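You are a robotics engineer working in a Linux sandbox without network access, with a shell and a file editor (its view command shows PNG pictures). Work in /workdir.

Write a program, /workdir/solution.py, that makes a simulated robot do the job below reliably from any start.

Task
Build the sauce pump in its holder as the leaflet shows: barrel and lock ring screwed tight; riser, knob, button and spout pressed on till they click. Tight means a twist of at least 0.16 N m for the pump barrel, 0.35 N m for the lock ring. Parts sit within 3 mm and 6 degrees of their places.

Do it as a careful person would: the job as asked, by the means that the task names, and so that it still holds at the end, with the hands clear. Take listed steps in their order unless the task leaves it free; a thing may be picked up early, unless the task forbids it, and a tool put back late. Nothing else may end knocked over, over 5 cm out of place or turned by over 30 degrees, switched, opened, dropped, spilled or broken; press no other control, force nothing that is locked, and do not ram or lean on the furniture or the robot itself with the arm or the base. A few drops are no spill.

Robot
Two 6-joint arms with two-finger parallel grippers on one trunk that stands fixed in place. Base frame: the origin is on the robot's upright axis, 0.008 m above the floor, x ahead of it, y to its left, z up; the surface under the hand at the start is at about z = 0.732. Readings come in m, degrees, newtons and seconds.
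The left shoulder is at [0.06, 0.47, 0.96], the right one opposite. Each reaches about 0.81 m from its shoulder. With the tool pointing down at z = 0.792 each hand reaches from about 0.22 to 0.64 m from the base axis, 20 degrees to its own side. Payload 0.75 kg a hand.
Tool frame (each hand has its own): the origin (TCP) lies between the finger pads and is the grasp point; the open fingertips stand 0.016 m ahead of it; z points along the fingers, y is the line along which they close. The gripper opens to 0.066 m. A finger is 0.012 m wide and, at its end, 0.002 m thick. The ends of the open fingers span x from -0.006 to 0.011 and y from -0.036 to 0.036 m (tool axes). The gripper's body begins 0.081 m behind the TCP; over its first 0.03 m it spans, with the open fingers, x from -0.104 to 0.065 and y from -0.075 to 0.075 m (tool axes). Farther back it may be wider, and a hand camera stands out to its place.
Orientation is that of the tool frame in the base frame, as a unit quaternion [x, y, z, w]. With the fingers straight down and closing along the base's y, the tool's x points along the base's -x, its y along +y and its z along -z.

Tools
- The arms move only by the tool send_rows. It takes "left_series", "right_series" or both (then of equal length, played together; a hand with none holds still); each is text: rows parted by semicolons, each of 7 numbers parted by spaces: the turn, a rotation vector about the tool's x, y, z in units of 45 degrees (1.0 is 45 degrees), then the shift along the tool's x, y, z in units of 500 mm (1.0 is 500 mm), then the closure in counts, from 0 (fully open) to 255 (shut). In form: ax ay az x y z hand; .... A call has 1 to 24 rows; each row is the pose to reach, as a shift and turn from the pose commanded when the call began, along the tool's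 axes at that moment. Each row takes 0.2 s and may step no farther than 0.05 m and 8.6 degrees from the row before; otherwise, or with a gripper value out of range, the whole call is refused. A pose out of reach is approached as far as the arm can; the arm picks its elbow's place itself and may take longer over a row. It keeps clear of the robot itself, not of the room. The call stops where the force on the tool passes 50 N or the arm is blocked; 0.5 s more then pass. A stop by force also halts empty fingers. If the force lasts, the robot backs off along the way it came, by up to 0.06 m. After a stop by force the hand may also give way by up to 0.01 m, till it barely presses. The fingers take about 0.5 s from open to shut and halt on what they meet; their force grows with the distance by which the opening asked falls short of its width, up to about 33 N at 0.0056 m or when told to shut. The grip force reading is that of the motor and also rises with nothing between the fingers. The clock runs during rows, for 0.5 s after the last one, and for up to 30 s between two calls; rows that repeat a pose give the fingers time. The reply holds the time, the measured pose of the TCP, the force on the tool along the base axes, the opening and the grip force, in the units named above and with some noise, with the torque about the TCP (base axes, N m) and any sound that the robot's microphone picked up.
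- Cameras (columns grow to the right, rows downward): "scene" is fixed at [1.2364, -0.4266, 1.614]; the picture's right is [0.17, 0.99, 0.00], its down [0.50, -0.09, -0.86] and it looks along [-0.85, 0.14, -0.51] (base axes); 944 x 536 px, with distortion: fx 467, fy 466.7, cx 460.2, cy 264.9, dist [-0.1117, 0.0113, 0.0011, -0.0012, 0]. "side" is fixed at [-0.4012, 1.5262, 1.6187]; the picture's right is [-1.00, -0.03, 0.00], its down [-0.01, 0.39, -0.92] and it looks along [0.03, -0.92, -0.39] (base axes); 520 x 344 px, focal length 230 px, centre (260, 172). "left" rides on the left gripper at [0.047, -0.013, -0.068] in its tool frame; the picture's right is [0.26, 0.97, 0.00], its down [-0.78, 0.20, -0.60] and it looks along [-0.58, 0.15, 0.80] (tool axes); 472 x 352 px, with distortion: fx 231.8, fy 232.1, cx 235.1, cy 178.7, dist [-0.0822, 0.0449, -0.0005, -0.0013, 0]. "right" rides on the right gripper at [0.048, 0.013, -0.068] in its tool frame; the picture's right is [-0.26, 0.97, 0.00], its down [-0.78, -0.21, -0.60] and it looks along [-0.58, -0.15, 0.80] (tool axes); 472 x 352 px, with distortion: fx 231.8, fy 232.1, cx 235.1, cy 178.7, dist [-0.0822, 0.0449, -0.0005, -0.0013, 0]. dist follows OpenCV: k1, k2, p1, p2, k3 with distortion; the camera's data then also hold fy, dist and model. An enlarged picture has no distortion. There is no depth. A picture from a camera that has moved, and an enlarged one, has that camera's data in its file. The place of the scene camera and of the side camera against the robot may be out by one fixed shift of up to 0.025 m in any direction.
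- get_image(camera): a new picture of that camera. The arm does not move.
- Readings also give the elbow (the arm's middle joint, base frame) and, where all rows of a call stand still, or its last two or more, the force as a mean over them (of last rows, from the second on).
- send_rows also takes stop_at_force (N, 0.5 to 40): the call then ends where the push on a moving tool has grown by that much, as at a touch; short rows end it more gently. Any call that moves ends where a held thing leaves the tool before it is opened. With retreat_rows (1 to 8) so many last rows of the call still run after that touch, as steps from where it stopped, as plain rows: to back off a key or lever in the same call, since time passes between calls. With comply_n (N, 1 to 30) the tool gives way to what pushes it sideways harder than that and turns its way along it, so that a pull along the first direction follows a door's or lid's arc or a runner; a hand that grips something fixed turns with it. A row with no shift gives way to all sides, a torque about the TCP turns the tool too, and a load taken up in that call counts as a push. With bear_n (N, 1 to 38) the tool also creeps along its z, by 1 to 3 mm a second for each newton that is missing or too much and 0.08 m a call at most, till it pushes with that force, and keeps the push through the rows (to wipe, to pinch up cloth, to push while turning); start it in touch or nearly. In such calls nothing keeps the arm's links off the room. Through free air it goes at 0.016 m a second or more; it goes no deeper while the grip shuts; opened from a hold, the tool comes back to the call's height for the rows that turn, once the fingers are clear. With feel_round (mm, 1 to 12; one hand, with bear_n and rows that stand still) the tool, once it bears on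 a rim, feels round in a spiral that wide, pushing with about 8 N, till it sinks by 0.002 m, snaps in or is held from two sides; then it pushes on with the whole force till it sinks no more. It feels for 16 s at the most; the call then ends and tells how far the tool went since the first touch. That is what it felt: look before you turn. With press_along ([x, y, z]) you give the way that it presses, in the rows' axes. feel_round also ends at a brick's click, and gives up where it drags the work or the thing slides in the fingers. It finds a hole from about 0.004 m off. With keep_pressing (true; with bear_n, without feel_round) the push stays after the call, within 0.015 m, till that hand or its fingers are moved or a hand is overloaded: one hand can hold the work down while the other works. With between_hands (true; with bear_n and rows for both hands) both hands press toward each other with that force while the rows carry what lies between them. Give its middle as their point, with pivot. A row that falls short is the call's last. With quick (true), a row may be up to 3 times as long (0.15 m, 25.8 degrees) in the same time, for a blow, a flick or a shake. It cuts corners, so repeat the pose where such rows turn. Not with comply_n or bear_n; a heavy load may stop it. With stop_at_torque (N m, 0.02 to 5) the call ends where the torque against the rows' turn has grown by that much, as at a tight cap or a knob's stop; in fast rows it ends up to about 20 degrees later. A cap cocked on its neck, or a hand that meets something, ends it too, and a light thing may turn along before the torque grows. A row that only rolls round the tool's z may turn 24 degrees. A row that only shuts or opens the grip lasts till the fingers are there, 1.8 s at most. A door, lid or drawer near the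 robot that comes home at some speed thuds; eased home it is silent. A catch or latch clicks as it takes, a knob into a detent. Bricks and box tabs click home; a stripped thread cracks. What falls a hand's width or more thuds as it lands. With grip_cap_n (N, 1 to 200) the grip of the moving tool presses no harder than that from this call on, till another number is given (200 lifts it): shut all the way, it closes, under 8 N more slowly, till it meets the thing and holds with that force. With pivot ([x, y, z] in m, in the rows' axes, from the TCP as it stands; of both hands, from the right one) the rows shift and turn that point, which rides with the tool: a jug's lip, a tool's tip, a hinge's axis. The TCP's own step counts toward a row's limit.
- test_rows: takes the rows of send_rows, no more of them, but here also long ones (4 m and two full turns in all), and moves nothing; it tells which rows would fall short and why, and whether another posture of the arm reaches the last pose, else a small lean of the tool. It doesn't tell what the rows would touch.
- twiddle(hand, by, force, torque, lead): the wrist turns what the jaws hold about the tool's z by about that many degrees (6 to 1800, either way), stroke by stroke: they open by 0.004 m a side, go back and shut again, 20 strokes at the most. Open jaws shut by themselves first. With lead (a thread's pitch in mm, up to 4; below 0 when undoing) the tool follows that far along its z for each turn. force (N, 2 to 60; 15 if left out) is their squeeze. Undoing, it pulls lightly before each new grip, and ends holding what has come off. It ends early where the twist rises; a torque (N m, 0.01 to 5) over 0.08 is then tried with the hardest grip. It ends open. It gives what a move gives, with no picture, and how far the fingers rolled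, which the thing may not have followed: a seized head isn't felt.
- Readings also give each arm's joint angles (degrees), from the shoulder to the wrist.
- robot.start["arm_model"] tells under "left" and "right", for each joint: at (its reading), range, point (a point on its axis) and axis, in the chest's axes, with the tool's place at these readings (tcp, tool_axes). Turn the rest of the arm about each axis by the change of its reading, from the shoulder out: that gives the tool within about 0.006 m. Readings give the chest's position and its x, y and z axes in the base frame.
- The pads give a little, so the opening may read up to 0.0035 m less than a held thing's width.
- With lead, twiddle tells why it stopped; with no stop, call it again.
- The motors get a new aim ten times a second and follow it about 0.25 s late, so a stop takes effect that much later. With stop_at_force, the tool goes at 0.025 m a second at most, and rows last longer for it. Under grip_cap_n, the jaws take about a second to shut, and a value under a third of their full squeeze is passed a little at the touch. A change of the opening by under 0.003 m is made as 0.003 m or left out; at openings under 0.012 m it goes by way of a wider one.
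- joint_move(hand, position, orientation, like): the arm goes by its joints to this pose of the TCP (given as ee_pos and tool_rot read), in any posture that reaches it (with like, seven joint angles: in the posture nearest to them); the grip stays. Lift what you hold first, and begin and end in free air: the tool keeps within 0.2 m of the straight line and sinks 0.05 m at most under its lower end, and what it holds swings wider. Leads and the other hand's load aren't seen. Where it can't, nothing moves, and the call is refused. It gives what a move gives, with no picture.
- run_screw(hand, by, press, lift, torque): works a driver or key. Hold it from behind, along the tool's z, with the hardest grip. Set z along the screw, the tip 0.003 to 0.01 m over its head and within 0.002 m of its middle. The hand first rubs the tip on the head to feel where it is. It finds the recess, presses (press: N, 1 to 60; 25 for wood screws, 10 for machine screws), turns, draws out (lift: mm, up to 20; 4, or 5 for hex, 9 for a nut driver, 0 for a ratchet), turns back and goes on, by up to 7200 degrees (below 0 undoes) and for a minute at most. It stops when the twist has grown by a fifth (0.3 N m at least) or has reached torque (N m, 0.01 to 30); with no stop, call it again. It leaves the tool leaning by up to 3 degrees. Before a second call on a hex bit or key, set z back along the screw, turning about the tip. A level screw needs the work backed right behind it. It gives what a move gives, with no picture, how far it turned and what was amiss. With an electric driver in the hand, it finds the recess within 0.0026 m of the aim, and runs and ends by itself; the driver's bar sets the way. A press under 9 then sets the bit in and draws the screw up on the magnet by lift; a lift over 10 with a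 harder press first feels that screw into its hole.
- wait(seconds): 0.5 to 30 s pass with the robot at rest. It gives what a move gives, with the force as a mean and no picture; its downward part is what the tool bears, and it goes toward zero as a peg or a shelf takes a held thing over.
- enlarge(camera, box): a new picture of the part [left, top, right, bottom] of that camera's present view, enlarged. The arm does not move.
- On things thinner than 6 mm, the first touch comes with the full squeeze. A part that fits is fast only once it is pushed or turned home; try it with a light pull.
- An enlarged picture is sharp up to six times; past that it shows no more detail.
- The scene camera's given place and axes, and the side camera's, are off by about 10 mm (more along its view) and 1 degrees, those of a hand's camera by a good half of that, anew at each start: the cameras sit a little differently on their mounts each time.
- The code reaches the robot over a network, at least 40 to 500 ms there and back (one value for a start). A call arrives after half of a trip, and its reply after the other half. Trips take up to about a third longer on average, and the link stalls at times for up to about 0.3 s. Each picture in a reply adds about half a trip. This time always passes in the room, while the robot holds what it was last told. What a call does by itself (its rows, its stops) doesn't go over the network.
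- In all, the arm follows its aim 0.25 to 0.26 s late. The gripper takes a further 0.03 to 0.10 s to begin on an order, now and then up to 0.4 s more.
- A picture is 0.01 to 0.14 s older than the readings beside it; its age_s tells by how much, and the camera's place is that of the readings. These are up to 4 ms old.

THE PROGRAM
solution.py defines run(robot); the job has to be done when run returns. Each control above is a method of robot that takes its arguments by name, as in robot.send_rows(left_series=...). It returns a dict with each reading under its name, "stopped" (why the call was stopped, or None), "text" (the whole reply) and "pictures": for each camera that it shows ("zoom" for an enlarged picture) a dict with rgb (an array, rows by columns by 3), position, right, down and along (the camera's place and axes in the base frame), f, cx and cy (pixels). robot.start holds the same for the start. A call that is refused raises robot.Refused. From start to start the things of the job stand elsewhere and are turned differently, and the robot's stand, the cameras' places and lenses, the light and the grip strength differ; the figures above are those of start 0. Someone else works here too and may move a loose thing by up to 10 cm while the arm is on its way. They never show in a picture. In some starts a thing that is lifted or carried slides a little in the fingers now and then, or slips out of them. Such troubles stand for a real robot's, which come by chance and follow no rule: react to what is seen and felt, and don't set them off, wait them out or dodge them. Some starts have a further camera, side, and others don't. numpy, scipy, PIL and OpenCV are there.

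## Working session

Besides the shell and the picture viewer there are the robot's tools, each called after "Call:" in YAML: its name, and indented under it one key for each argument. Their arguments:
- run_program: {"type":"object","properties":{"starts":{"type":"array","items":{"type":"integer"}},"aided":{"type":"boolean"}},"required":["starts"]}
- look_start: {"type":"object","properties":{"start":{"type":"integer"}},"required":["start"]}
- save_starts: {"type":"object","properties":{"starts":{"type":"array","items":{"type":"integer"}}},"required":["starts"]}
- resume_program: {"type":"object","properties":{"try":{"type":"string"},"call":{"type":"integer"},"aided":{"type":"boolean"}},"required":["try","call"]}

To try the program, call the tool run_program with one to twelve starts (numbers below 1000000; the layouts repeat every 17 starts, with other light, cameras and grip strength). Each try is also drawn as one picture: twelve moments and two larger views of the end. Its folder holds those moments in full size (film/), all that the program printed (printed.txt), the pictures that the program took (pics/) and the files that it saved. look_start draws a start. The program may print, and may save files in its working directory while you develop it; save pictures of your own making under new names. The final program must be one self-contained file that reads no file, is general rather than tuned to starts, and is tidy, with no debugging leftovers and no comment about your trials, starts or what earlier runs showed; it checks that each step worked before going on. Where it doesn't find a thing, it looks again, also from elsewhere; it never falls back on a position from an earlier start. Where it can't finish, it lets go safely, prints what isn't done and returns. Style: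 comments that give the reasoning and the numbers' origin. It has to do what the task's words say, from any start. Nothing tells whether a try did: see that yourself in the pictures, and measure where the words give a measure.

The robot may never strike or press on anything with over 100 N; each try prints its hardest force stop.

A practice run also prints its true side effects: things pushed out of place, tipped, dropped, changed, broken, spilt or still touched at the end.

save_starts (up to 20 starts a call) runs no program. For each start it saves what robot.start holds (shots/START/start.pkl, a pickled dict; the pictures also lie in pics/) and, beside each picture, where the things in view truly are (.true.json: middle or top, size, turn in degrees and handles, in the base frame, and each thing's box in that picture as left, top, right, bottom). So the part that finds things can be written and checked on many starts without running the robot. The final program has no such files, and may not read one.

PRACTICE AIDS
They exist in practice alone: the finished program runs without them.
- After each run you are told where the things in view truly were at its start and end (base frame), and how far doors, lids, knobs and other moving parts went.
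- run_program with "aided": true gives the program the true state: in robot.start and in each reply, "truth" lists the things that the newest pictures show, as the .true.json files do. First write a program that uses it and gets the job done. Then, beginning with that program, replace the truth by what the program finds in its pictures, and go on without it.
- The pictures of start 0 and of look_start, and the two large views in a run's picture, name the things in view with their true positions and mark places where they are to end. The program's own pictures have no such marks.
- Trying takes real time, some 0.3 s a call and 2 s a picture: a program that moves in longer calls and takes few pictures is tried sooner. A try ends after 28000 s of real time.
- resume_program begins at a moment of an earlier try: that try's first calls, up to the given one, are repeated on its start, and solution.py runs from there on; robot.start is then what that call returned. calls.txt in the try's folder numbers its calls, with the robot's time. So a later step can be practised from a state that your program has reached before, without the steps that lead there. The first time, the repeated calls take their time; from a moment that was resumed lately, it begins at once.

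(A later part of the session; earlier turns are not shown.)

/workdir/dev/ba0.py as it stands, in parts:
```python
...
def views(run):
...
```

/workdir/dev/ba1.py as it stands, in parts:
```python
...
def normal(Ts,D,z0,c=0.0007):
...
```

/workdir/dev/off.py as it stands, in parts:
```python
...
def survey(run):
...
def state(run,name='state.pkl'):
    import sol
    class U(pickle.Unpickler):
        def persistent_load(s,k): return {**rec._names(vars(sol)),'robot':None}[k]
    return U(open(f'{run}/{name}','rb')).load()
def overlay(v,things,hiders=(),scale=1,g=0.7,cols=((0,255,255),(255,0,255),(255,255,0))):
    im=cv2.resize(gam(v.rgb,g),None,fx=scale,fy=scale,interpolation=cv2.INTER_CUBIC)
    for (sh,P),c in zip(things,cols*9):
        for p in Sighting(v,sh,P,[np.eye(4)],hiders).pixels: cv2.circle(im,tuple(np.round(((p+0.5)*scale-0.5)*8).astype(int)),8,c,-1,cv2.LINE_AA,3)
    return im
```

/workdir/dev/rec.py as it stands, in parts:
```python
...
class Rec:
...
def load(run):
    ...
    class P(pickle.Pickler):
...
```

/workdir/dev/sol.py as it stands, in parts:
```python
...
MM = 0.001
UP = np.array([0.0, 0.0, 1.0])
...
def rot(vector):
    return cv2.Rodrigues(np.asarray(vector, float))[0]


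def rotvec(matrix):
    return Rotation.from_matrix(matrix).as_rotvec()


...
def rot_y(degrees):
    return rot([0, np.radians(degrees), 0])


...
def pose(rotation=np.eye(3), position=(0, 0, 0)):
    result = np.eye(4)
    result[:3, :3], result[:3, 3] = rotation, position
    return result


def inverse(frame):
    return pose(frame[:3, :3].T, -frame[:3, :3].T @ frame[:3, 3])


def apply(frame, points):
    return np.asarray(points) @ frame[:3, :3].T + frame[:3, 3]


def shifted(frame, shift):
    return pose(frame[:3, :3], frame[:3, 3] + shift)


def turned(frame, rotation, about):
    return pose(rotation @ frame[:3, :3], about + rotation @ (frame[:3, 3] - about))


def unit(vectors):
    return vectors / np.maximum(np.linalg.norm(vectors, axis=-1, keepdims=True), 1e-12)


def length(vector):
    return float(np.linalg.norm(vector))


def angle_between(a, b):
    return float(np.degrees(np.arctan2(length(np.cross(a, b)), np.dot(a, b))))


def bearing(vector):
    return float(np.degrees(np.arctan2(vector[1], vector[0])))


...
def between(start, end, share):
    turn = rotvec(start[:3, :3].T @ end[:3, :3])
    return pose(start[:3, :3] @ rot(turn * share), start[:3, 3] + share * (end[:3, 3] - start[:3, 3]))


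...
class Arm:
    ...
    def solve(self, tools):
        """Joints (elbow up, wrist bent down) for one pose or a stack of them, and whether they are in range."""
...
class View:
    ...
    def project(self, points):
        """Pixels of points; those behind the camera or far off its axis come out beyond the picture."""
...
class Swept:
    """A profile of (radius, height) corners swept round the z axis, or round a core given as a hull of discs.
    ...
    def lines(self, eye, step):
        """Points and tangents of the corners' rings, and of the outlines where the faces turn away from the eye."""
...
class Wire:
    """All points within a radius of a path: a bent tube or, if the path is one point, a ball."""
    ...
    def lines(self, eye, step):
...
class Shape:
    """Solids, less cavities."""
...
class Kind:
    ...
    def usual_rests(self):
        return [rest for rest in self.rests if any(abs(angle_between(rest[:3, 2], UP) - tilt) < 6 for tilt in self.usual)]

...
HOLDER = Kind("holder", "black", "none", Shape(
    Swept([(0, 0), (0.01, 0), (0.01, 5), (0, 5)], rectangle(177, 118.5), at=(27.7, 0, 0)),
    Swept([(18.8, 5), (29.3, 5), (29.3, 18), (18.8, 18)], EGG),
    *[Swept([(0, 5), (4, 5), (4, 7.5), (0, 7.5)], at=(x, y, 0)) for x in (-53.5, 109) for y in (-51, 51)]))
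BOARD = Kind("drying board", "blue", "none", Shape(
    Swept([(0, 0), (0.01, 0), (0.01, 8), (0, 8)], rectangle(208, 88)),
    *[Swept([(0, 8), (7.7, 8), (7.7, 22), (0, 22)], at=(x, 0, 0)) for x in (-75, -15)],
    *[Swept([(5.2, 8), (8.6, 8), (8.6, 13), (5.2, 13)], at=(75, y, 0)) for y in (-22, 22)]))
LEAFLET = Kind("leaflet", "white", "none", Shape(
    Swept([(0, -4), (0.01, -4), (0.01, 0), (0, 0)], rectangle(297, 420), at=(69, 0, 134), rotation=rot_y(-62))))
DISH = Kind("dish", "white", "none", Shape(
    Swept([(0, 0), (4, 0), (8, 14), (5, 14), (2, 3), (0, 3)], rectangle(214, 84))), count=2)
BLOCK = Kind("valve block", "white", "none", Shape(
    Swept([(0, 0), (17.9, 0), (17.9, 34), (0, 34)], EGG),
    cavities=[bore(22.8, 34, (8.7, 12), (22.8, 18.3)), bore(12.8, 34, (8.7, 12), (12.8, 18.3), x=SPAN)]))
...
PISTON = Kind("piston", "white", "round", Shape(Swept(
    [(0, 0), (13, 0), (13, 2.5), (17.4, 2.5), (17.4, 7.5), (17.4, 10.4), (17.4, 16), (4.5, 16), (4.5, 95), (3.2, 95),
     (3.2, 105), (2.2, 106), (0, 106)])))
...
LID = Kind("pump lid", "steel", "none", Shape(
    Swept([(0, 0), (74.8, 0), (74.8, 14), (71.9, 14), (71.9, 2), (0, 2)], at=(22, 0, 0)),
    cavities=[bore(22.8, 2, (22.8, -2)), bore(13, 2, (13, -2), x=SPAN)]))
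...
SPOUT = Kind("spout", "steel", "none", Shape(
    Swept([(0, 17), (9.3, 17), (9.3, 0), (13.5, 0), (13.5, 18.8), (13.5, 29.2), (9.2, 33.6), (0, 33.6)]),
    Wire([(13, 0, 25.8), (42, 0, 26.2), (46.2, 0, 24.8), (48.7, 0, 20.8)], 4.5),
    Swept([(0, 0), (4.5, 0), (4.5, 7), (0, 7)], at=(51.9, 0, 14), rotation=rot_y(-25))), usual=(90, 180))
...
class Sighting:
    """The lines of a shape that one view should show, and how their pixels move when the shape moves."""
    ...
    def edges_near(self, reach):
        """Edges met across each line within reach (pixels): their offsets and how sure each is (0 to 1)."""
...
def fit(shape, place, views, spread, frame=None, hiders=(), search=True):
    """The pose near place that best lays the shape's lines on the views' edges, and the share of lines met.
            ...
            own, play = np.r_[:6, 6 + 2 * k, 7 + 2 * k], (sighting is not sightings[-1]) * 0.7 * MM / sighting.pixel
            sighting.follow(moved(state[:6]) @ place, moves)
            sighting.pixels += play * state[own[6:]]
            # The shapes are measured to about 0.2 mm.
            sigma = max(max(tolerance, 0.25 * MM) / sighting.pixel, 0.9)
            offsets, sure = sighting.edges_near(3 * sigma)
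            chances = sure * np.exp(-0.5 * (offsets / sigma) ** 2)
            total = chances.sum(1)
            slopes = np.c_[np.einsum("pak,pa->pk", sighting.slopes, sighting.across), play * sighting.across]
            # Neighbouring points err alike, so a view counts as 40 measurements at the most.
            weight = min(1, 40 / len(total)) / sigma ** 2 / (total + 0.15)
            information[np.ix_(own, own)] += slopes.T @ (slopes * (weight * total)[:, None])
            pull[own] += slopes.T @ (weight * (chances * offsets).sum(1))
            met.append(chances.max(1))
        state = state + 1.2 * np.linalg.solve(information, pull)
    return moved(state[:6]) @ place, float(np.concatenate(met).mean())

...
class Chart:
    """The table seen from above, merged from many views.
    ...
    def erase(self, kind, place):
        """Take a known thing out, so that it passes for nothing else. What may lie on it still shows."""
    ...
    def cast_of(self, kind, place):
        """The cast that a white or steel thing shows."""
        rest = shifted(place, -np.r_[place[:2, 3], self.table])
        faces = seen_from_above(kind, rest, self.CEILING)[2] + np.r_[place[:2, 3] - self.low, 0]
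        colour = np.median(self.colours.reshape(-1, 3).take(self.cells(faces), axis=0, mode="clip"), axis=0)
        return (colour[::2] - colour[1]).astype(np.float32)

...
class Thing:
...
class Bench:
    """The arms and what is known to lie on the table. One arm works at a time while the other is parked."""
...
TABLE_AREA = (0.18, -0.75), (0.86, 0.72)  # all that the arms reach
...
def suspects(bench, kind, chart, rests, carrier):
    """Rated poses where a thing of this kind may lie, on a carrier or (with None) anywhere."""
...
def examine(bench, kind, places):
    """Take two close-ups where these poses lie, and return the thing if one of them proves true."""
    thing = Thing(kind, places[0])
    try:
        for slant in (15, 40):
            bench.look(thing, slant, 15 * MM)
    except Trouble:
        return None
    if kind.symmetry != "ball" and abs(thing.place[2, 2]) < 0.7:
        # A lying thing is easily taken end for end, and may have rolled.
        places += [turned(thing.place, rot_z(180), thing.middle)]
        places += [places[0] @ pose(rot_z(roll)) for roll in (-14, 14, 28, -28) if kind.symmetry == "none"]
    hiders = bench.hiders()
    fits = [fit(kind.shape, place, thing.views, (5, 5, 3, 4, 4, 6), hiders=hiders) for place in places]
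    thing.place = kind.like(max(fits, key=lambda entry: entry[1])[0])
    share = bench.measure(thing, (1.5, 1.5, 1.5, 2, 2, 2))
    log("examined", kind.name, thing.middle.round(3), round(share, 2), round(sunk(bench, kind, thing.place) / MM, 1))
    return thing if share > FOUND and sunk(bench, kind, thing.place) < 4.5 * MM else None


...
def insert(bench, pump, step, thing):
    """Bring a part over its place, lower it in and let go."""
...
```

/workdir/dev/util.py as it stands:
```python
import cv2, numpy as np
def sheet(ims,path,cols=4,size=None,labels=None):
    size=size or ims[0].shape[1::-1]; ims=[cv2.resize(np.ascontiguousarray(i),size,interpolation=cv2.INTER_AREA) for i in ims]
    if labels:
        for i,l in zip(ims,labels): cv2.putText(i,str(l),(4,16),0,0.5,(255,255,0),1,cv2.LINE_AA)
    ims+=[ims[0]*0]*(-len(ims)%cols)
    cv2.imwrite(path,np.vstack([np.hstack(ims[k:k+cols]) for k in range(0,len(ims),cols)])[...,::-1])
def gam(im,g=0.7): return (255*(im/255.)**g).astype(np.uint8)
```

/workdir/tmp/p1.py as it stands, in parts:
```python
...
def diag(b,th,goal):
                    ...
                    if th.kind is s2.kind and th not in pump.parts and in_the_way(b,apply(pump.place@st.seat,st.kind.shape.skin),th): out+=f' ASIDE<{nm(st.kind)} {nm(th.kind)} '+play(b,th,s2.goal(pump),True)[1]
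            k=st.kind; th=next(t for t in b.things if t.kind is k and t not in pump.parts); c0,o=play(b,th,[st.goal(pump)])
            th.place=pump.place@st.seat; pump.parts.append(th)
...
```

```bash
cd /workdir && sed -i 's/play(b,th,\[st.goal(pump)\])/play(b,th,st.goal(pump))/' tmp/p1.py; export OMP_NUM_THREADS=1; (timeout 900 python3 tmp/p1.py 18 20 21 22 23 24 25 26 27 28 30 31 > tmp/pa.txt 2>&1 &) ; cat dev/off.py dev/exp_stock.py; cat tmp/v.py; grep -n "def " dev/util.py dev/rec.py
```

```text
"""offline: arms and views of a logged survey"""
import sys,pickle,os,glob,json,time; sys.path.insert(0,'/workdir/dev')
from sol import *
from util import *
import rec
def raw(run):
    L=rec.load(run)
    class R: start=L[0][2]
    arms={n:Arm(R,n) for n in('left','right')}; views=[]
    for n,kw,r in L[1:]:
        if n=='send_rows':
            for a in arms.values(): a.read(r)
        if n=='get_image' and len(views)<32:
            a=arms[kw['camera']]; v=View(r['pictures'][a.name],a); v.before=a.motors.copy(); v.age=r['pictures'][a.name].get('age_s'); v.truth=r.get('truth',[]); views.append(v)
    return list(arms.values()),views,L
def survey(run):
    arms,views,L=raw(run); c=run+'/cal.pkl'
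    if not os.path.exists(c):
        t,m=calibrate(arms,views,0.738); pickle.dump((t,[(a.offset,a.mount) for a in arms]),open(c,'wb'))
    t,cal=pickle.load(open(c,'rb'))
    for a,(o,m) in zip(arms,cal): a.offset,a.mount=o,m
    for v in views: v.locate()
    truth={}
    for v in views:
        for x in v.truth: 
            if not any(n==x['name'] and length(np.array(c)-x['centre'])<.012 for n,c in truth): truth[(x['name'],tuple(x['centre']))]=x
    return arms,views,t,list(truth.values())
def chart(run,views,t):
    f=run+'/chart.pkl'
    if not os.path.exists(f):
        d=Chart(views,t,(.18,-.75),(.86,.72)); d.views=None; del d.edges; pickle.dump(d,open(f,'wb'))
    c=pickle.load(open(f,'rb')); c.views=views; return c
def state(run,name='state.pkl'):
    import sol
    class U(pickle.Unpickler):
        def persistent_load(s,k): return {**rec._names(vars(sol)),'robot':None}[k]
    return U(open(f'{run}/{name}','rb')).load()
def overlay(v,things,hiders=(),scale=1,g=0.7,cols=((0,255,255),(255,0,255),(255,255,0))):
    im=cv2.resize(gam(v.rgb,g),None,fx=scale,fy=scale,interpolation=cv2.INTER_CUBIC)
    for (sh,P),c in zip(things,cols*9):
        for p in Sighting(v,sh,P,[np.eye(4)],hiders).pixels: cv2.circle(im,tuple(np.round(((p+0.5)*scale-0.5)*8).astype(int)),8,c,-1,cv2.LINE_AA,3)
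    return im
import pickle,time,rec
def run(robot):
    robot=Rec(robot); b=Bench(robot); t0=time.process_time()
    try: take_stock(b)
    finally:
        print('calls',robot.calls,'sim',robot.now,'cpu',round(time.process_time()-t0))
        rec.save_state(dict(b=b,truth=robot.truth,calls=robot.calls),'state.pkl',globals())
    o=''
    for k in PARTS:
        T=[np.array(x['centre']) for x in robot.truth if k.name in x['name']]; M=[t for t in b.things if t.kind is k]
        e=[round(min([length((t.middle-x)[:2]) for x in T]+[.999])*1e3) for t in M]
        if len(M)!=k.count or max(e)>12: o+=f' {k.name}:{e}'
    print('BAD',o,[t.kind.name for t in b.things if t.kind not in PARTS])
import sys; sys.path.insert(0,'dev')
import rec,glob,cv2,numpy as np
"""tmp/v.py out run:idx run:idx ... (idx among pictures, negative from the end)"""
ims=[]; cache={}
for a in sys.argv[2:]:
    run,i=a.split(':')
    if run not in cache: cache[run]=[p['rgb'] for n,k,r in rec.load(glob.glob(f'/workdir/runs/{run}*')[0])[1:] for p in (r.get('pictures') or {}).values()]
    ims.append(cv2.resize(cache[run][int(i)],(472,352)))
while len(ims)%3 and len(ims)>3: ims.append(ims[0]*0)
im=np.vstack([np.hstack(ims[i:i+3]) for i in range(0,len(ims),3)])
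cv2.imwrite(sys.argv[1],(255*(im[...,::-1]/255.)**.75).astype(np.uint8))
dev/util.py:2:def sheet(ims,path,cols=4,size=None,labels=None):
dev/util.py:8:def gam(im,g=0.7): return (255*(im/255.)**g).astype(np.uint8)
dev/rec.py:4:    def __init__(s, robot):
dev/rec.py:7:    def _put(s,name,kw,r):
dev/rec.py:19:    def note(s,tag,**kw):
dev/rec.py:21:    def __getattr__(s,name):
dev/rec.py:22:        def f(**kw):
dev/rec.py:25:def load(run):
dev/rec.py:37:def _names(G):
dev/rec.py:39:    def add(k,v):
dev/rec.py:46:def save_state(obj,path,G):
dev/rec.py:49:        def persistent_id(s,o): return 'robot' if isinstance(o,Rec) else ids.get(id(o))
dev/rec.py:51:def load_state(path,G,robot=None):
dev/rec.py:54:        def persistent_load(s,k): return names[k]
```

```bash
cd /workdir && export OMP_NUM_THREADS=1; df -h /workdir | tail -1; ls runs/*/chart.pkl | wc -l; cat > tmp/f1.py <<'E'
import sys; sys.path.insert(0,'/workdir/dev')
from off import *
import builtins; builtins.LOG=lambda *a:None
for name in sys.argv[1:]:
    run=glob.glob(f'/workdir/runs/{name}')[0]; arms,views,t,truth=survey(run); t0=time.time()
    b=Bench.__new__(Bench); b.arms,b.table,b.things,b.held,b.working,b.neutral=arms,t,[],None,None,None
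    c=Chart(views,t,*TABLE_AREA); o=name[-2:]+f" leaf {[x['centre'][:2]+[x['yaw']] for x in truth if 'leaflet' in x['name']]}"
    for k in (LID,PISTON,BLOCK,HOLDER,BOARD,LEAFLET,DISH):
        r=sorted(suspects(b,k,c,k.usual_rests(),None),key=lambda e:-e[0])
        if k in (LID,PISTON,BLOCK,HOLDER,BOARD): o+=f' {k.name.split()[-1][:4]} {r[0][0]:.2f}'
        else: o+=f'\n   {k.name[:4]} '+' '.join(f'{s:.2f}({P[0,3]:.2f},{P[1,3]:.2f},{bearing(P[:3,0]):.0f})' for s,P in r[:5])
        if k in (LID,PISTON,BLOCK):
            th=Thing(k,r[0][1]); b.things.append(th); c.erase(k,th.place)
            if k is LID: b.neutral=c.cast_of(k,th.place)
    print(o,flush=True)
E
python3 tmp/f1.py 015_start18 015_start19 015_start21 013_start27 011_start23; cat tmp/pa.txt
```

```text
/dev/vda        252G  2.9G   79G   4% /
0
18 leaf [[0.745, 0.071, -88.0]] lid 0.66 pist 0.89 bloc 0.91 hold 0.84 boar 0.86
   leaf 1.00(0.65,0.06,2) 0.57(0.44,-0.62,-93) 0.51(0.65,0.18,2) 0.43(0.66,-0.06,2)
   dish 0.78(0.43,-0.67,177) 0.78(0.43,-0.67,-3)
19 leaf [[0.781, 0.16, -96.0]] lid 0.72 pist 0.90 bloc 0.91 hold 0.94 boar 0.90
   leaf 1.11(0.69,0.17,-5) 0.62(0.68,0.05,-5) 0.56(0.70,0.28,-4) 0.53(0.62,0.60,90) 0.50(0.76,0.60,89)
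   dish 0.84(0.43,-0.67,180) 0.82(0.43,-0.54,-0) 0.82(0.43,-0.54,180) 0.81(0.43,-0.67,-0) 0.47(0.49,-0.60,-91)
21 leaf [[0.801, 0.046, -92.0]] lid 0.65 pist 0.88 bloc 0.93 hold 0.82 boar 0.84
   leaf 0.51(0.71,0.05,178) 0.28(0.70,-0.06,-8) 0.21(0.70,0.05,-2)
   dish 0.75(0.50,-0.64,-176) 0.74(0.50,-0.64,4)
27 leaf [[0.775, -0.109, -84.0]] lid 0.67 pist 0.86 bloc 0.96 hold 0.91 boar 0.91
   leaf 0.90(0.68,-0.12,6) 0.37(0.69,-0.23,11) 0.07(0.66,-0.01,7)
   dish 0.34(0.73,-0.22,96) 0.34(0.73,-0.22,-84) 0.34(0.71,-0.08,-84) 0.32(0.72,-0.15,-84) 0.31(0.71,-0.02,-85)
23 leaf [[0.818, 0.018, -85.0]] lid 0.63 pist 0.80 bloc 0.93 hold 0.90 boar 0.81
   leaf 0.92(0.72,0.00,4) 0.54(0.72,0.00,-175) 0.50(0.74,-0.13,3) 0.47(0.42,-0.66,-84) 0.44(0.72,0.12,8)
   dish 0.75(0.53,-0.69,-175) 0.71(0.53,-0.69,5) 0.41(0.59,-0.69,5) 0.39(0.58,-0.69,-175)
18: ASIDE<bloc spou 19:{90h 7.4 holder;205h 20.0 holder @0.55,0.00}R41s10>22s9l' pipe 11:R36s30>65 spou 8:R40>50uR10>10 29s
20: ASIDE<bloc pipe 7:L37>50u ASIDE<lid spou 8:L30>43u' 13s
21: ASIDE<bloc pipe 10:L27>60u bloc 7:L10>10uL10>10 spou 15:{41h 20.0 lid;215h 13.4 lid @0.61,0.11}L35s20>45s9u'R20>20 14s
22: ASIDE<bloc ball 12:L10>10u ASIDE<barr spou 13:L40>30l' spou 6:L40>50 25s
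23: spou 17:{50h 16.0 lid;241h 16.1 pipe @0.61,-0.12}R20>21lR40>50uR10>10 27s
24: ASIDE<lid lock 8:R45>19u' butt 5:R40>40 spou 10:R22s10>52u'R20>20 18sls: cannot access 'runs/*/chart.pkl': No such file or directory
```

```bash
cd /workdir && for r in runs/015_*; do echo $r $(cat $r/log.txt $r/printed.txt 2>/dev/null | grep "examined" | sed 's/examined //; s/valve //; s/pump //; s/\[ *[-0-9. ]*\]//' | tr '\n' ';'); done; cat tmp/pa.txt | tail -n +7
```

```text
runs/015_start17 lid 0.56 1.0;holder 0.58 1.3;drying board 0.54 1.0;return spring 0.44 2.6;barrel 0.43 1.6;riser pipe 0.51 1.1;spout 0.35 0.5;ball 0.59 -0.2;ball 0.44 1.7;
runs/015_start18 lid 0.56 1.4;holder 0.53 1.1;return spring 0.35 0.5;barrel 0.45 1.1;riser pipe 0.42 -0.9;spout 0.31 3.6;ball 0.11 -1.2;ball 0.48 0.5;ball 0.1 -4.3;ball 0.17 4.0;
runs/015_start19 holder 0.57 1.9;drying board 0.57 0.5;return spring 0.38 3.0;barrel 0.39 2.7;riser pipe 0.49 0.1;spout 0.31 4.0;ball 0.51 0.7;ball 0.16 3.6;ball 0.11 2.0;ball 0.0 6.5;ball 0.3 6.1;ball 0.4 3.0;
runs/015_start20 lid 0.55 -1.3;holder 0.53 1.4;drying board 0.54 1.2;rod guide 0.61 -0.9;return spring 0.38 1.9;barrel 0.43 1.0;riser pipe 0.42 1.0;spout 0.3 1.4;ball 0.71 0.4;ball 0.52 -1.2;
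runs/015_start21 lid 0.54 0.6;return spring 0.38 1.3;barrel 0.16 10.0;barrel 0.15 8.1;barrel 0.11 9.0;barrel 0.09 -5.0;barrel 0.07 -1.9;riser pipe 0.46 -2.8;spout 0.07 0.6;spout 0.1 5.3;ball 0.57 -0.0;ball 0.53 0.9;
25: bloc 8:L0>0uR20>20 barr 6:L25s15>65 pipe 10:R28>28lR42>45 ASIDE<lid lock 11:L50>24u' ASIDE<lid knob 6:R35>35u spou 9:R22s10>52u'R10>10 17s
26: ASIDE<bloc pipe 7:R30>60u spou 8:R30>43u'R0>0 13s
27: ASIDE<bloc pipe 10:L31s15>60u ASIDE<lid spou 14:R11>11l lock 6:L50>50 spou 8:L40>50uR0>0 25s
28: pipe 8:R26s15>65 ASIDE<lid knob 5:R20>20u spou 8:R40>50uR0>0 16s
30: pipe 7:L39s15>50 ASIDE<lid lock 8:R45>19u' spou 9:R20>53u'R10>10 11s
31: ASIDE<bloc spou 8:L40>33u' pipe 20:{139h 6.2 board;597h 20.0 holder @0.60,-0.06}R31s30>7lR42>45 21s
```

```bash
cd /workdir && export OMP_NUM_THREADS=1; cat > tmp/f2.py <<'E'
import sys; sys.path.insert(0,'/workdir/dev')
from off import *
ims=[]
for s in (17,18,19):
    b=state(f'/workdir/runs/015_start{s}')['b']; th=[t for t in b.things if t.kind is SPOUT][0]
    for v in th.views[:2]:
        im=overlay(v,[(th.shape,th.place)],scale=2); c=(v.project(th.middle)*2).astype(int); c=np.clip(c,[260,200],np.array(im.shape[1::-1])-[260,200])
        ims.append(im[c[1]-200:c[1]+200,c[0]-260:c[0]+260])
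cv2.imwrite('tmp/sp1.png',np.vstack([np.hstack(ims[0::2]),np.hstack(ims[1::2])])[...,::-1])
E
python3 tmp/f2.py; cat dev/dims.py | head -40
```

```text
import sys,time; sys.path.insert(0,'/workdir/dev')
from mv9 import *
def conv(x,y,z=0): return np.array([x+0.0039-0.009*y,y+0.0075*(x-0.03),TABLE+z])
def up(x,y,yaw=0): return pose(rot_z(yaw+.5),conv(x,y))
def lie(x,y,z,yaw,tilt,h,roll=0):
    R=rot_z(yaw)@rot_y(tilt)@rot_z(roll); return pose(R,conv(x,y,z)-R[:,2]*h*MM)
def met(sh,Qs,vs,tol):
    t=[]
    for v,Q in zip(vs,Qs):
        s=Sighting(v,sh,Q,[np.eye(4)],()); sg=max(tol*MM/s.pixel,.9); o,su=s.edges_near(3*sg); t.append((su*np.exp(-.5*(o/sg)**2)).max(1).mean())
    return np.mean(t)
def tune(name,make,p,P,vs,spread,fixed='',rounds=((3,.6),(1.2,.3),(.5,.2))):
    p=dict(p); Q=P
    for rng,tol in rounds:
        sh=make(**p); Q,sc=fit(sh,Q,vs,spread)
        Qs=[fit(sh,Q,[v],(.5,.5,.1,.01,.01,.01),frame=pose(v.place[:3,:3],apply(Q,sh.middle)),search=False)[0] for v in vs]
        for k in p:
            if k in fixed.split(): continue
            xs=p[k]+np.linspace(-rng,rng,11); s=[met(make(**{**p,k:x}),Qs,vs,tol)-0.001*((x-p[k])/rng)**2 for x in xs]
            p[k]=round(float(xs[np.argmax(s)]),2)
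    sh=make(**p); Q,sc=fit(sh,Q,vs,spread)
    Qs=[fit(sh,Q,[v],(.5,.5,.1,.01,.01,.01),frame=pose(v.place[:3,:3],apply(Q,sh.middle)),search=False) for v in vs]
    print(name,' '.join(f'{k}={x:.1f}' for k,x in p.items()),'|',round(sc,2),[round(q[1],2) for q in Qs],'z',round((Q[2,3]-TABLE)*1e3,1),'tilt',round(angle_between(Q[:3,2],UP),1),flush=True)
    return [overlay(v,[(sh,q[0])]) for v,q in zip(vs,Qs)]
```

View /workdir/tmp/sp1.png

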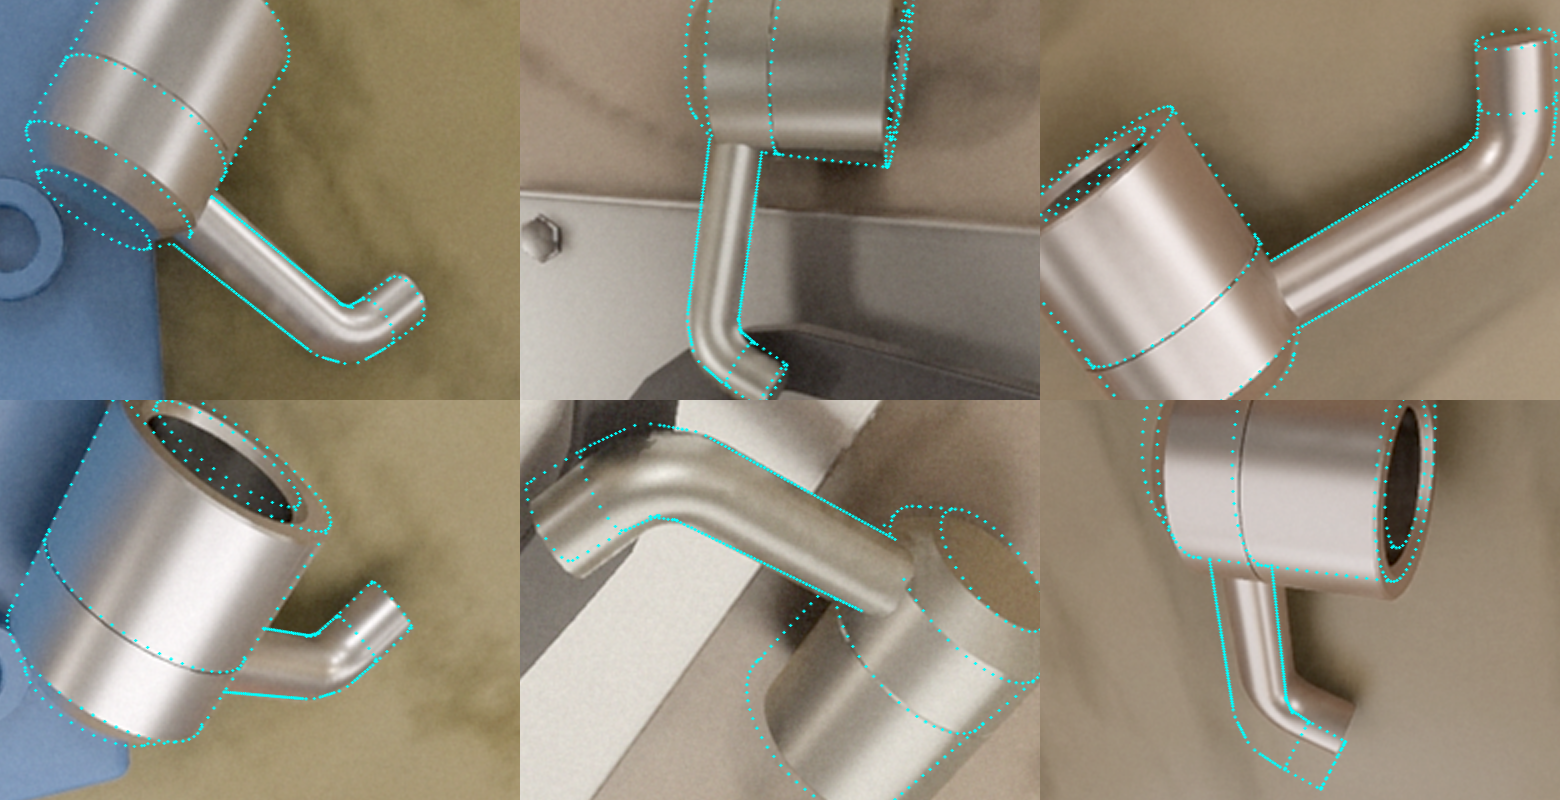

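```bash
cd /workdir && export OMP_NUM_THREADS=1; cat > tmp/f3.py <<'E'
import sys; sys.path.insert(0,'/workdir/dev')
from off import *
np.set_printoptions(precision=1,suppress=True,linewidth=200)
ims=[]; rng=np.random.default_rng(1); out=[]
for s in (17,18,19,20):
    S=state(f'/workdir/runs/015_start{s}'); b=S['b']; th=[t for t in b.things if t.kind is SPOUT][0]
    print(s,[(x['centre'],x['yaw'],x['tilt']) for x in S['truth'] if x['name']=='spout'][:1],th.middle*1e3,b.table)
    for v in th.views[:2]:
        R=[]
        for i in range(12):
            P=shifted(turned(th.place,rot(rng.normal(size=3)*.06),th.middle),rng.normal(size=3)*.002)
            P,sh=fit(th.shape,P,[v],(3,3,3,4,4,4)); P,sh=fit(th.shape,P,[v],(1.5,1.5,1.5,2,2,2)); R.append((sh,P))
        R.sort(key=lambda e:-e[0]); sh,P=R[0]; d=apply(P,th.shape.middle)-th.middle
        print('  ',v.arm.name,np.degrees(v.motors),round(length(v.eye-th.middle),3),[round(r[0],2) for r in R[::3]],d*1e3,'cam',d@v.place[:3,:3]*1e3,np.degrees(rotvec(P[:3,:3]@th.place[:3,:3].T)))
        out.append((v,P))
        if s in(18,19):ims.append(overlay(v,[(th.shape,P)],scale=1))
for v,P in out: v.__dict__.pop('edges',None); v.hiders=[]
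pickle.dump(out,open('tmp/spout_views.pkl','wb'))
ims=[cv2.resize(i,(640,477)) for i in ims]
cv2.imwrite('tmp/sp2.png',np.vstack([np.hstack(ims[0::2]),np.hstack(ims[1::2])])[...,::-1])
E
python3 tmp/f3.py
```

```text
17 [([0.619, -0.291, 0.746], -27.0, 90)] [ 625.7 -287.1  746.3] 0.7325719928252863
   right [ 3.4 46.9 66.5 31.5 64.1 62. ] 0.169 [0.42, 0.37, 0.36, 0.36] [-0.2  2.6 -5.5] cam [-0.8 -3.3  5. ] [3.6 4.9 1. ]
   right [ 31.8  46.3  66.8 -34.1  63.8 119.3] 0.171 [0.41, 0.4, 0.4, 0.38] [ 1.9 -4.4 -4.6] cam [-0.3 -1.7  6.4] [ 1.4 -0.8 -0.1]
18 [([0.548, 0.004, 0.764], 179.0, 90)] [549.6   1.9 760.9] 0.7459686366871641
   right [  44.5   53.4   46.9   -0.    58.7 -146.9] 0.166 [0.35, 0.34, 0.33, 0.3] [ 1.7  1.1 -4.8] cam [ 0.1 -3.4  3.9] [-4.3  6.9  2.8]
   left [ 44.7  55.9  41.4  -2.5  63.6 -30.4] 0.175 [0.37, 0.36, 0.36, 0.32] [ 3.2 -2.3 -3.7] cam [ 1.2 -1.1  5.1] [-4.9 -5.   2.2]
19 [([0.507, -0.387, 0.751], -2.0, 90)] [ 514.7 -386.9  754.2] 0.7430662338651605
   right [ 10.4  28.6  90.1  -0.8  63.  119.1] 0.174 [0.48, 0.47, 0.47, 0.47] [-0.5 -0.4 -0.8] cam [-0.2  0.   1.1] [ 1.6  2.7 -1.2]
   right [ 28.7  25.5 104.3 -39.4  52.4  42.7] 0.174 [0.4, 0.38, 0.38, 0.28] [ 2.5 -1.6 -5.7] cam [ 0.8 -3.5  5.4] [-0.1 11.1 -2.3]
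20 [([0.641, 0.161, 0.75], -98.0, 90)] [642.8 156.4 748.2] 0.7384845021630704
   left [  29.6   49.9   56.3   -3.5   55.4 -149.6] 0.167 [0.34, 0.31, 0.3, 0.3] [ 1.2 -2.3 -6.2] cam [ 1.  -3.1  5.9] [-5.8 -3.8 -0.4]
   left [29.1 52.4 50.5 -3.2 58.9 -0.1] 0.169 [0.39, 0.38, 0.38, 0.38] [ 4.4 -0.7 -6.5] cam [ 1.  -2.7  7.3] [ 3.  -3.3 -0.5]
```

View /workdir/tmp/sp2.png

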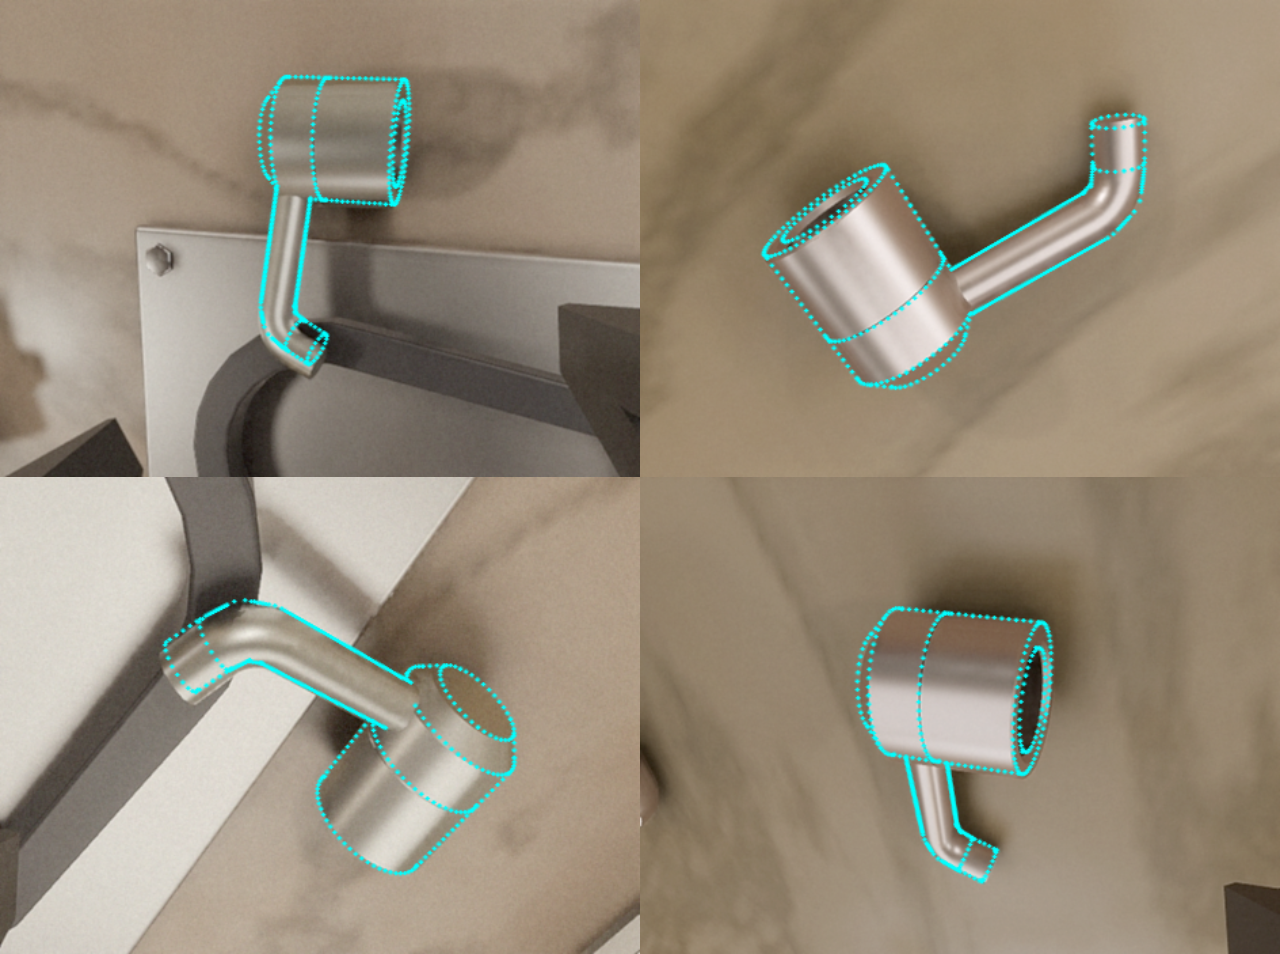

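```bash
cd /workdir && export OMP_NUM_THREADS=1; cat > dev/dims2.py <<'E'
"""joint Gauss-Newton of a shape's dims and its poses over several groups of views"""
import sys; sys.path.insert(0,'/workdir/dev')
from off import *
def tune(make,p,groups,fixed='',sig=(1,.7,.5,.4,.3,.25,.25,.25),prior=1.5):
    """groups: [(place,[views],[start place per view])]"""
    keys=[k for k in p if k not in fixed.split()]; p=dict(p); p0=dict(p); nk=len(keys)
    P=[g[0] for g in groups]; V=[(i,v) for i,g in enumerate(groups) for v in g[1]]; n=nk+6*len(P)+2*len(V)
    play=np.zeros((len(V),2)); sh=make(**p); j=0
    for i,g in enumerate(groups):
        for v,Q in zip(g[1],g[2]): play[j]=(v.project(apply(Q,sh.middle))-v.project(apply(P[i],sh.middle)))*length(v.eye-P[i][:3,3])/v.focal[0]/MM; j+=1
    for s in sig:
        sh=make(**p); alt=[make(**{**p,k:p[k]+.2}) for k in keys]; A=np.zeros((n,n)); B=np.zeros(n); met=[]
        for j,(i,v) in enumerate(V):
            F=pose(position=apply(P[i],sh.middle)); mv=lambda c:F@pose(rot(np.radians(c[3:])),c[:3]*MM)@inverse(F)
            S=Sighting(v,sh,P[i],[mv(.01*e) for e in np.eye(6)],()); eye=apply(inverse(P[i]),v.eye); J=np.zeros((len(S.points),n))
            for k,a in enumerate(alt):
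                pts,tg=a.lines(eye,.15*MM); d,ix=cKDTree(pts).query(S.points)
                J[:,k]=((v.project(apply(P[i],pts[ix]))-S.pixels)*S.across).sum(1)/.2*(d<.4*MM)
            S.pixels+=play[j]*MM/S.pixel
            J[:,nk+6*i:nk+6*i+6]=np.einsum('pak,pa->pk',S.slopes,S.across); o=nk+6*len(P)+2*j; J[:,o:o+2]=S.across*MM/S.pixel
            sg=max(s*MM/S.pixel,.9); off,su=S.edges_near(3*sg); ch=su*np.exp(-.5*(off/sg)**2); tot=ch.sum(1); w=min(1,100/len(tot))/sg**2/(tot+.15)
            A+=J.T@(J*(w*tot)[:,None]); B+=J.T@(w*(ch*off).sum(1)); met.append(ch.max(1).mean())
        pr=np.r_[np.full(nk,prior),np.full(6*len(P),10),np.full(2*len(V),.7)]; x0=np.r_[[p[k]-p0[k] for k in keys],np.zeros(6*len(P)),play.ravel()]
        d=1.2*np.linalg.solve(A+np.diag(pr**-2),B-x0/pr**2)
        for k,e in zip(keys,d): p[k]+=e
        for i in range(len(P)):
            F=pose(position=apply(P[i],sh.middle)); c=d[nk+6*i:nk+6*i+6]; P[i]=F@pose(rot(np.radians(c[3:])),c[:3]*MM)@inverse(F)@P[i]
        play+=d[nk+6*len(P):].reshape(-1,2)
    print(' '.join(f'{k}={x:.1f}' for k,x in p.items()),'| met',np.round(met,2),'play',np.abs(play).max(1).round(1))
    return p,P,play
E
cat > tmp/f4.py <<'E'
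import sys; sys.path.insert(0,'/workdir/dev')
from dims2 import *
def make(R,ri,g,c,rt,H,z0,xa,za,xb,zb,xc,zc,t,ang,L):
    d=np.array([np.sin(np.radians(ang*5)),0,-np.cos(np.radians(ang*5))])
    return Shape(Swept([(0,17),(ri,17),(ri,0),(R,0),(R,g),(R,c),(rt,H),(0,H)]),Wire([(12,0,z0),(xa,0,za),(xb,0,zb),(xc,0,zc)],t),
      Swept([(0,0),(t,0),(t,L),(0,L)],at=np.array([xc,0,zc])+L*d,rotation=rot_y(-ang*5)))
p=dict(R=13,ri=9.,g=18.2,c=28.5,rt=9,H=32.6,z0=25,xa=42,za=25.4,xb=46.2,zb=24,xc=48.7,zc=20,t=4.4,ang=5,L=7)
out=pickle.load(open('tmp/spout_views.pkl','rb')); G=[]; tabs=[.73257,.74597,.74307,.73848]
for i in range(4):
    (v1,P1),(v2,P2)=out[2*i:2*i+2]; P=between(P1,P2,.5); P=shifted(P,(tabs[i]+.013-apply(P,[0,0,.015])[2])*UP); G.append((P,[v1,v2],[P1,P2]))
p,P,play=tune(make,p,G,sig=(1,1,.7,.7,.5,.5,.4,.4,.3,.3,.25,.25,.25,.25))
print([(round((apply(Q,[0,0,.015])[2]-t)*1e3,1),round(angle_between(Q[:3,2],UP),1)) for Q,t in zip(P,tabs)])
sh=make(**p); ims=[cv2.resize(overlay(v,[(sh,fit(sh,P[i],[v],(.7,.7,.7,.01,.01,.01))[0])]),(472,352)) for i in range(3) for v in G[i][1]]
cv2.imwrite('tmp/sp3.png',np.vstack([np.hstack(ims[0::2]),np.hstack(ims[1::2])])[...,::-1])
E
python3 tmp/f4.py
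```

```text
R=13.4 ri=10.8 g=17.8 c=28.1 rt=9.4 H=31.9 z0=24.9 xa=41.9 za=27.3 xb=47.3 zb=26.8 xc=48.5 zc=22.2 t=3.7 ang=5.1 L=8.0 | met [0.46 0.48 0.38 0.48 0.47 0.5  0.43 0.49] play [0.8 0.1 0.8 0.7 1.  1.1 0.7 0.4]
[(np.float64(21.8), 88.9), (np.float64(12.7), 89.8), (np.float64(12.2), 89.8), (np.float64(13.5), 89.5)]
```

View /workdir/tmp/sp3.png

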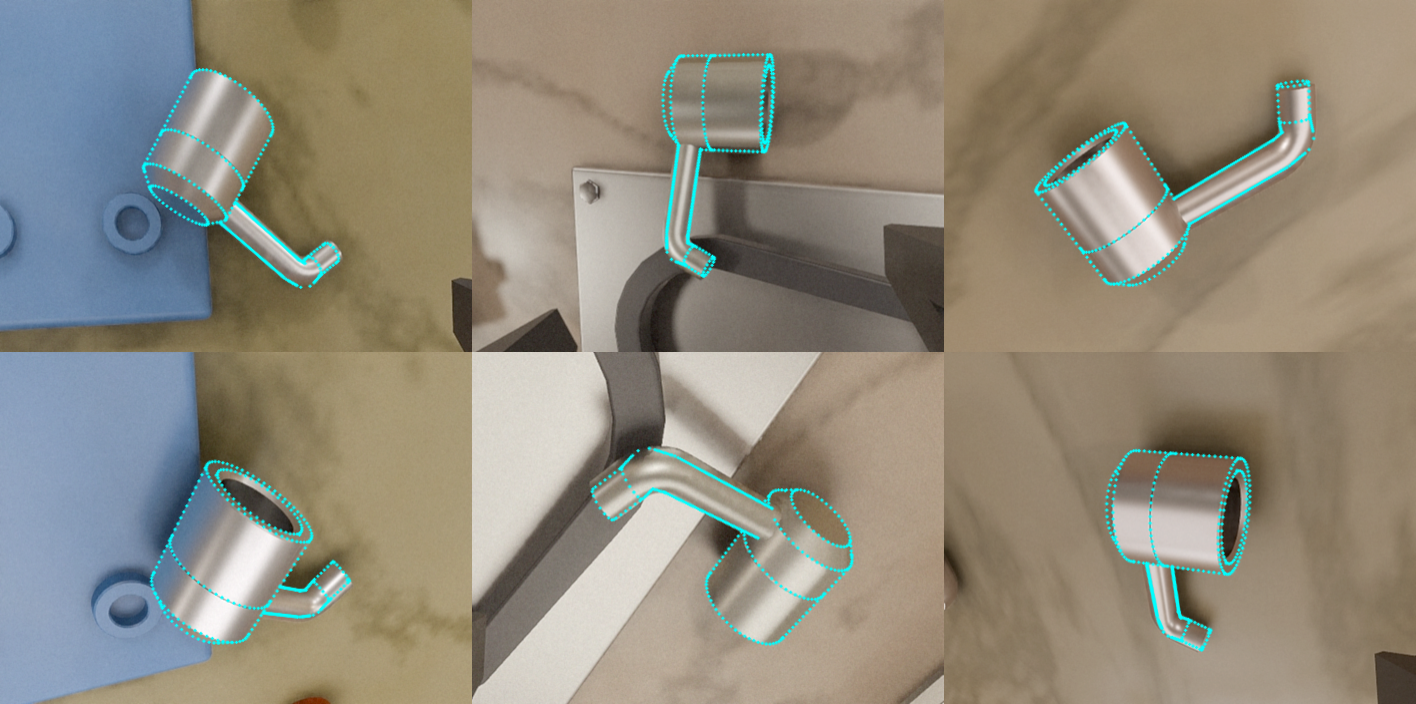

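```bash
cd /workdir && export OMP_NUM_THREADS=1; cat > tmp/f4.py <<'E'
import sys; sys.path.insert(0,'/workdir/dev')
from dims2 import *
def path(z0,xa,za,xc,zc,b):
    A,K,C=np.array([12,0,z0]),np.array([xa,0,za]),np.array([xc,0,zc]); P,Q=K+b*unit(A-K),K+b*unit(C-K)
    return [A]+[(1-u)**2*P+2*u*(1-u)*K+u*u*Q for u in (0,1/3,2/3,1)]+[C],np.degrees(np.arctan2(xc-xa,za-zc))
def make(R,ri,g,c,rt,H,t,**k):
    W,ang=path(**k)
    return Shape(Swept([(0,17),(ri,17),(ri,0),(R,0),(R,g),(R,c),(rt,H),(0,H)]),Wire(W,t),
      cavities=[Swept([(0,-6),(t+3,-6),(t+.1,0),(0,0)],at=W[-1],rotation=rot_y(-ang))])
p=dict(R=13.4,ri=9.3,g=17.9,c=28.1,rt=9.4,H=32,z0=25,xa=46.3,za=27,xc=52,zc=15,t=4.2,b=5)
out=pickle.load(open('tmp/spout_views.pkl','rb')); G=[]; tabs=[.73257+.008,.74597,.74307,.73848]
for i in range(4):
    (v1,P1),(v2,P2)=out[2*i:2*i+2]; P=between(P1,P2,.5); P=shifted(P,(tabs[i]+.013-apply(P,[0,0,.015])[2])*UP); G.append((P,[v1,v2],[P1,P2]))
p,P,play=tune(make,p,G,'t ri',sig=(1,1,.7,.7,.5,.5,.4,.4,.3,.3,.25,.25))
G=[(Q,g[1],[fit(make(**p),Q,[v],(.7,.7,.7,.01,.01,.01))[0] for v in g[1]]) for Q,g in zip(P,G)]
p,P,play=tune(make,p,G,sig=(.25,.25,.2,.2,.2,.2))
print(np.round(path(**{k:p[k] for k in 'z0 xa za xc zc b'.split()})[0],1).tolist(),path(**{k:p[k] for k in 'z0 xa za xc zc b'.split()})[1])
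print([(round((apply(Q,[0,0,.015])[2]-t)*1e3,1),round(angle_between(Q[:3,2],UP),1)) for Q,t in zip(P,tabs)])
sh=make(**p); ims=[]
for i,j in ((0,1),(1,1),(2,0),(3,1)):
    v=G[i][1][j]; im=overlay(v,[(sh,fit(sh,P[i],[v],(.7,.7,.7,.01,.01,.01))[0])],scale=1.5); c=np.clip((v.project(apply(P[i],sh.middle))*1.5).astype(int),[300,230],np.array(im.shape[1::-1])-[300,230]); ims.append(im[c[1]-230:c[1]+230,c[0]-300:c[0]+300])
cv2.imwrite('tmp/sp3.png',np.vstack([np.hstack(ims[0::2]),np.hstack(ims[1::2])])[...,::-1])
E
python3 tmp/f4.py
```

```text
R=13.3 ri=9.3 g=17.7 c=27.8 rt=9.2 H=31.7 z0=25.2 xa=45.8 za=28.0 xc=51.7 zc=15.1 t=4.2 b=6.3 | met [0.48 0.46 0.41 0.49 0.43 0.48 0.35 0.48] play [0.8 0.5 1.2 1.5 1.2 0.7 0.8 0.4]
R=13.4 ri=10.8 g=18.0 c=28.1 rt=9.4 H=32.1 z0=25.3 xa=45.9 za=28.5 xc=52.0 zc=15.4 t=4.4 b=6.2 | met [0.51 0.56 0.43 0.47 0.53 0.56 0.37 0.41] play [0.3 0.6 0.2 1.7 0.9 0.4 0.5 0.8]
[[12.0, 0.0, 25.3], [39.7, 0.0, 27.9], [43.4, 0.0, 27.6], [46.4, 0.0, 25.9], [48.6, 0.0, 22.8], [52.0, 0.0, 15.4]] 25.236248521177476
[(np.float64(13.0), 89.5), (np.float64(12.4), 89.9), (np.float64(13.1), 89.3), (np.float64(12.6), 89.6)]
```

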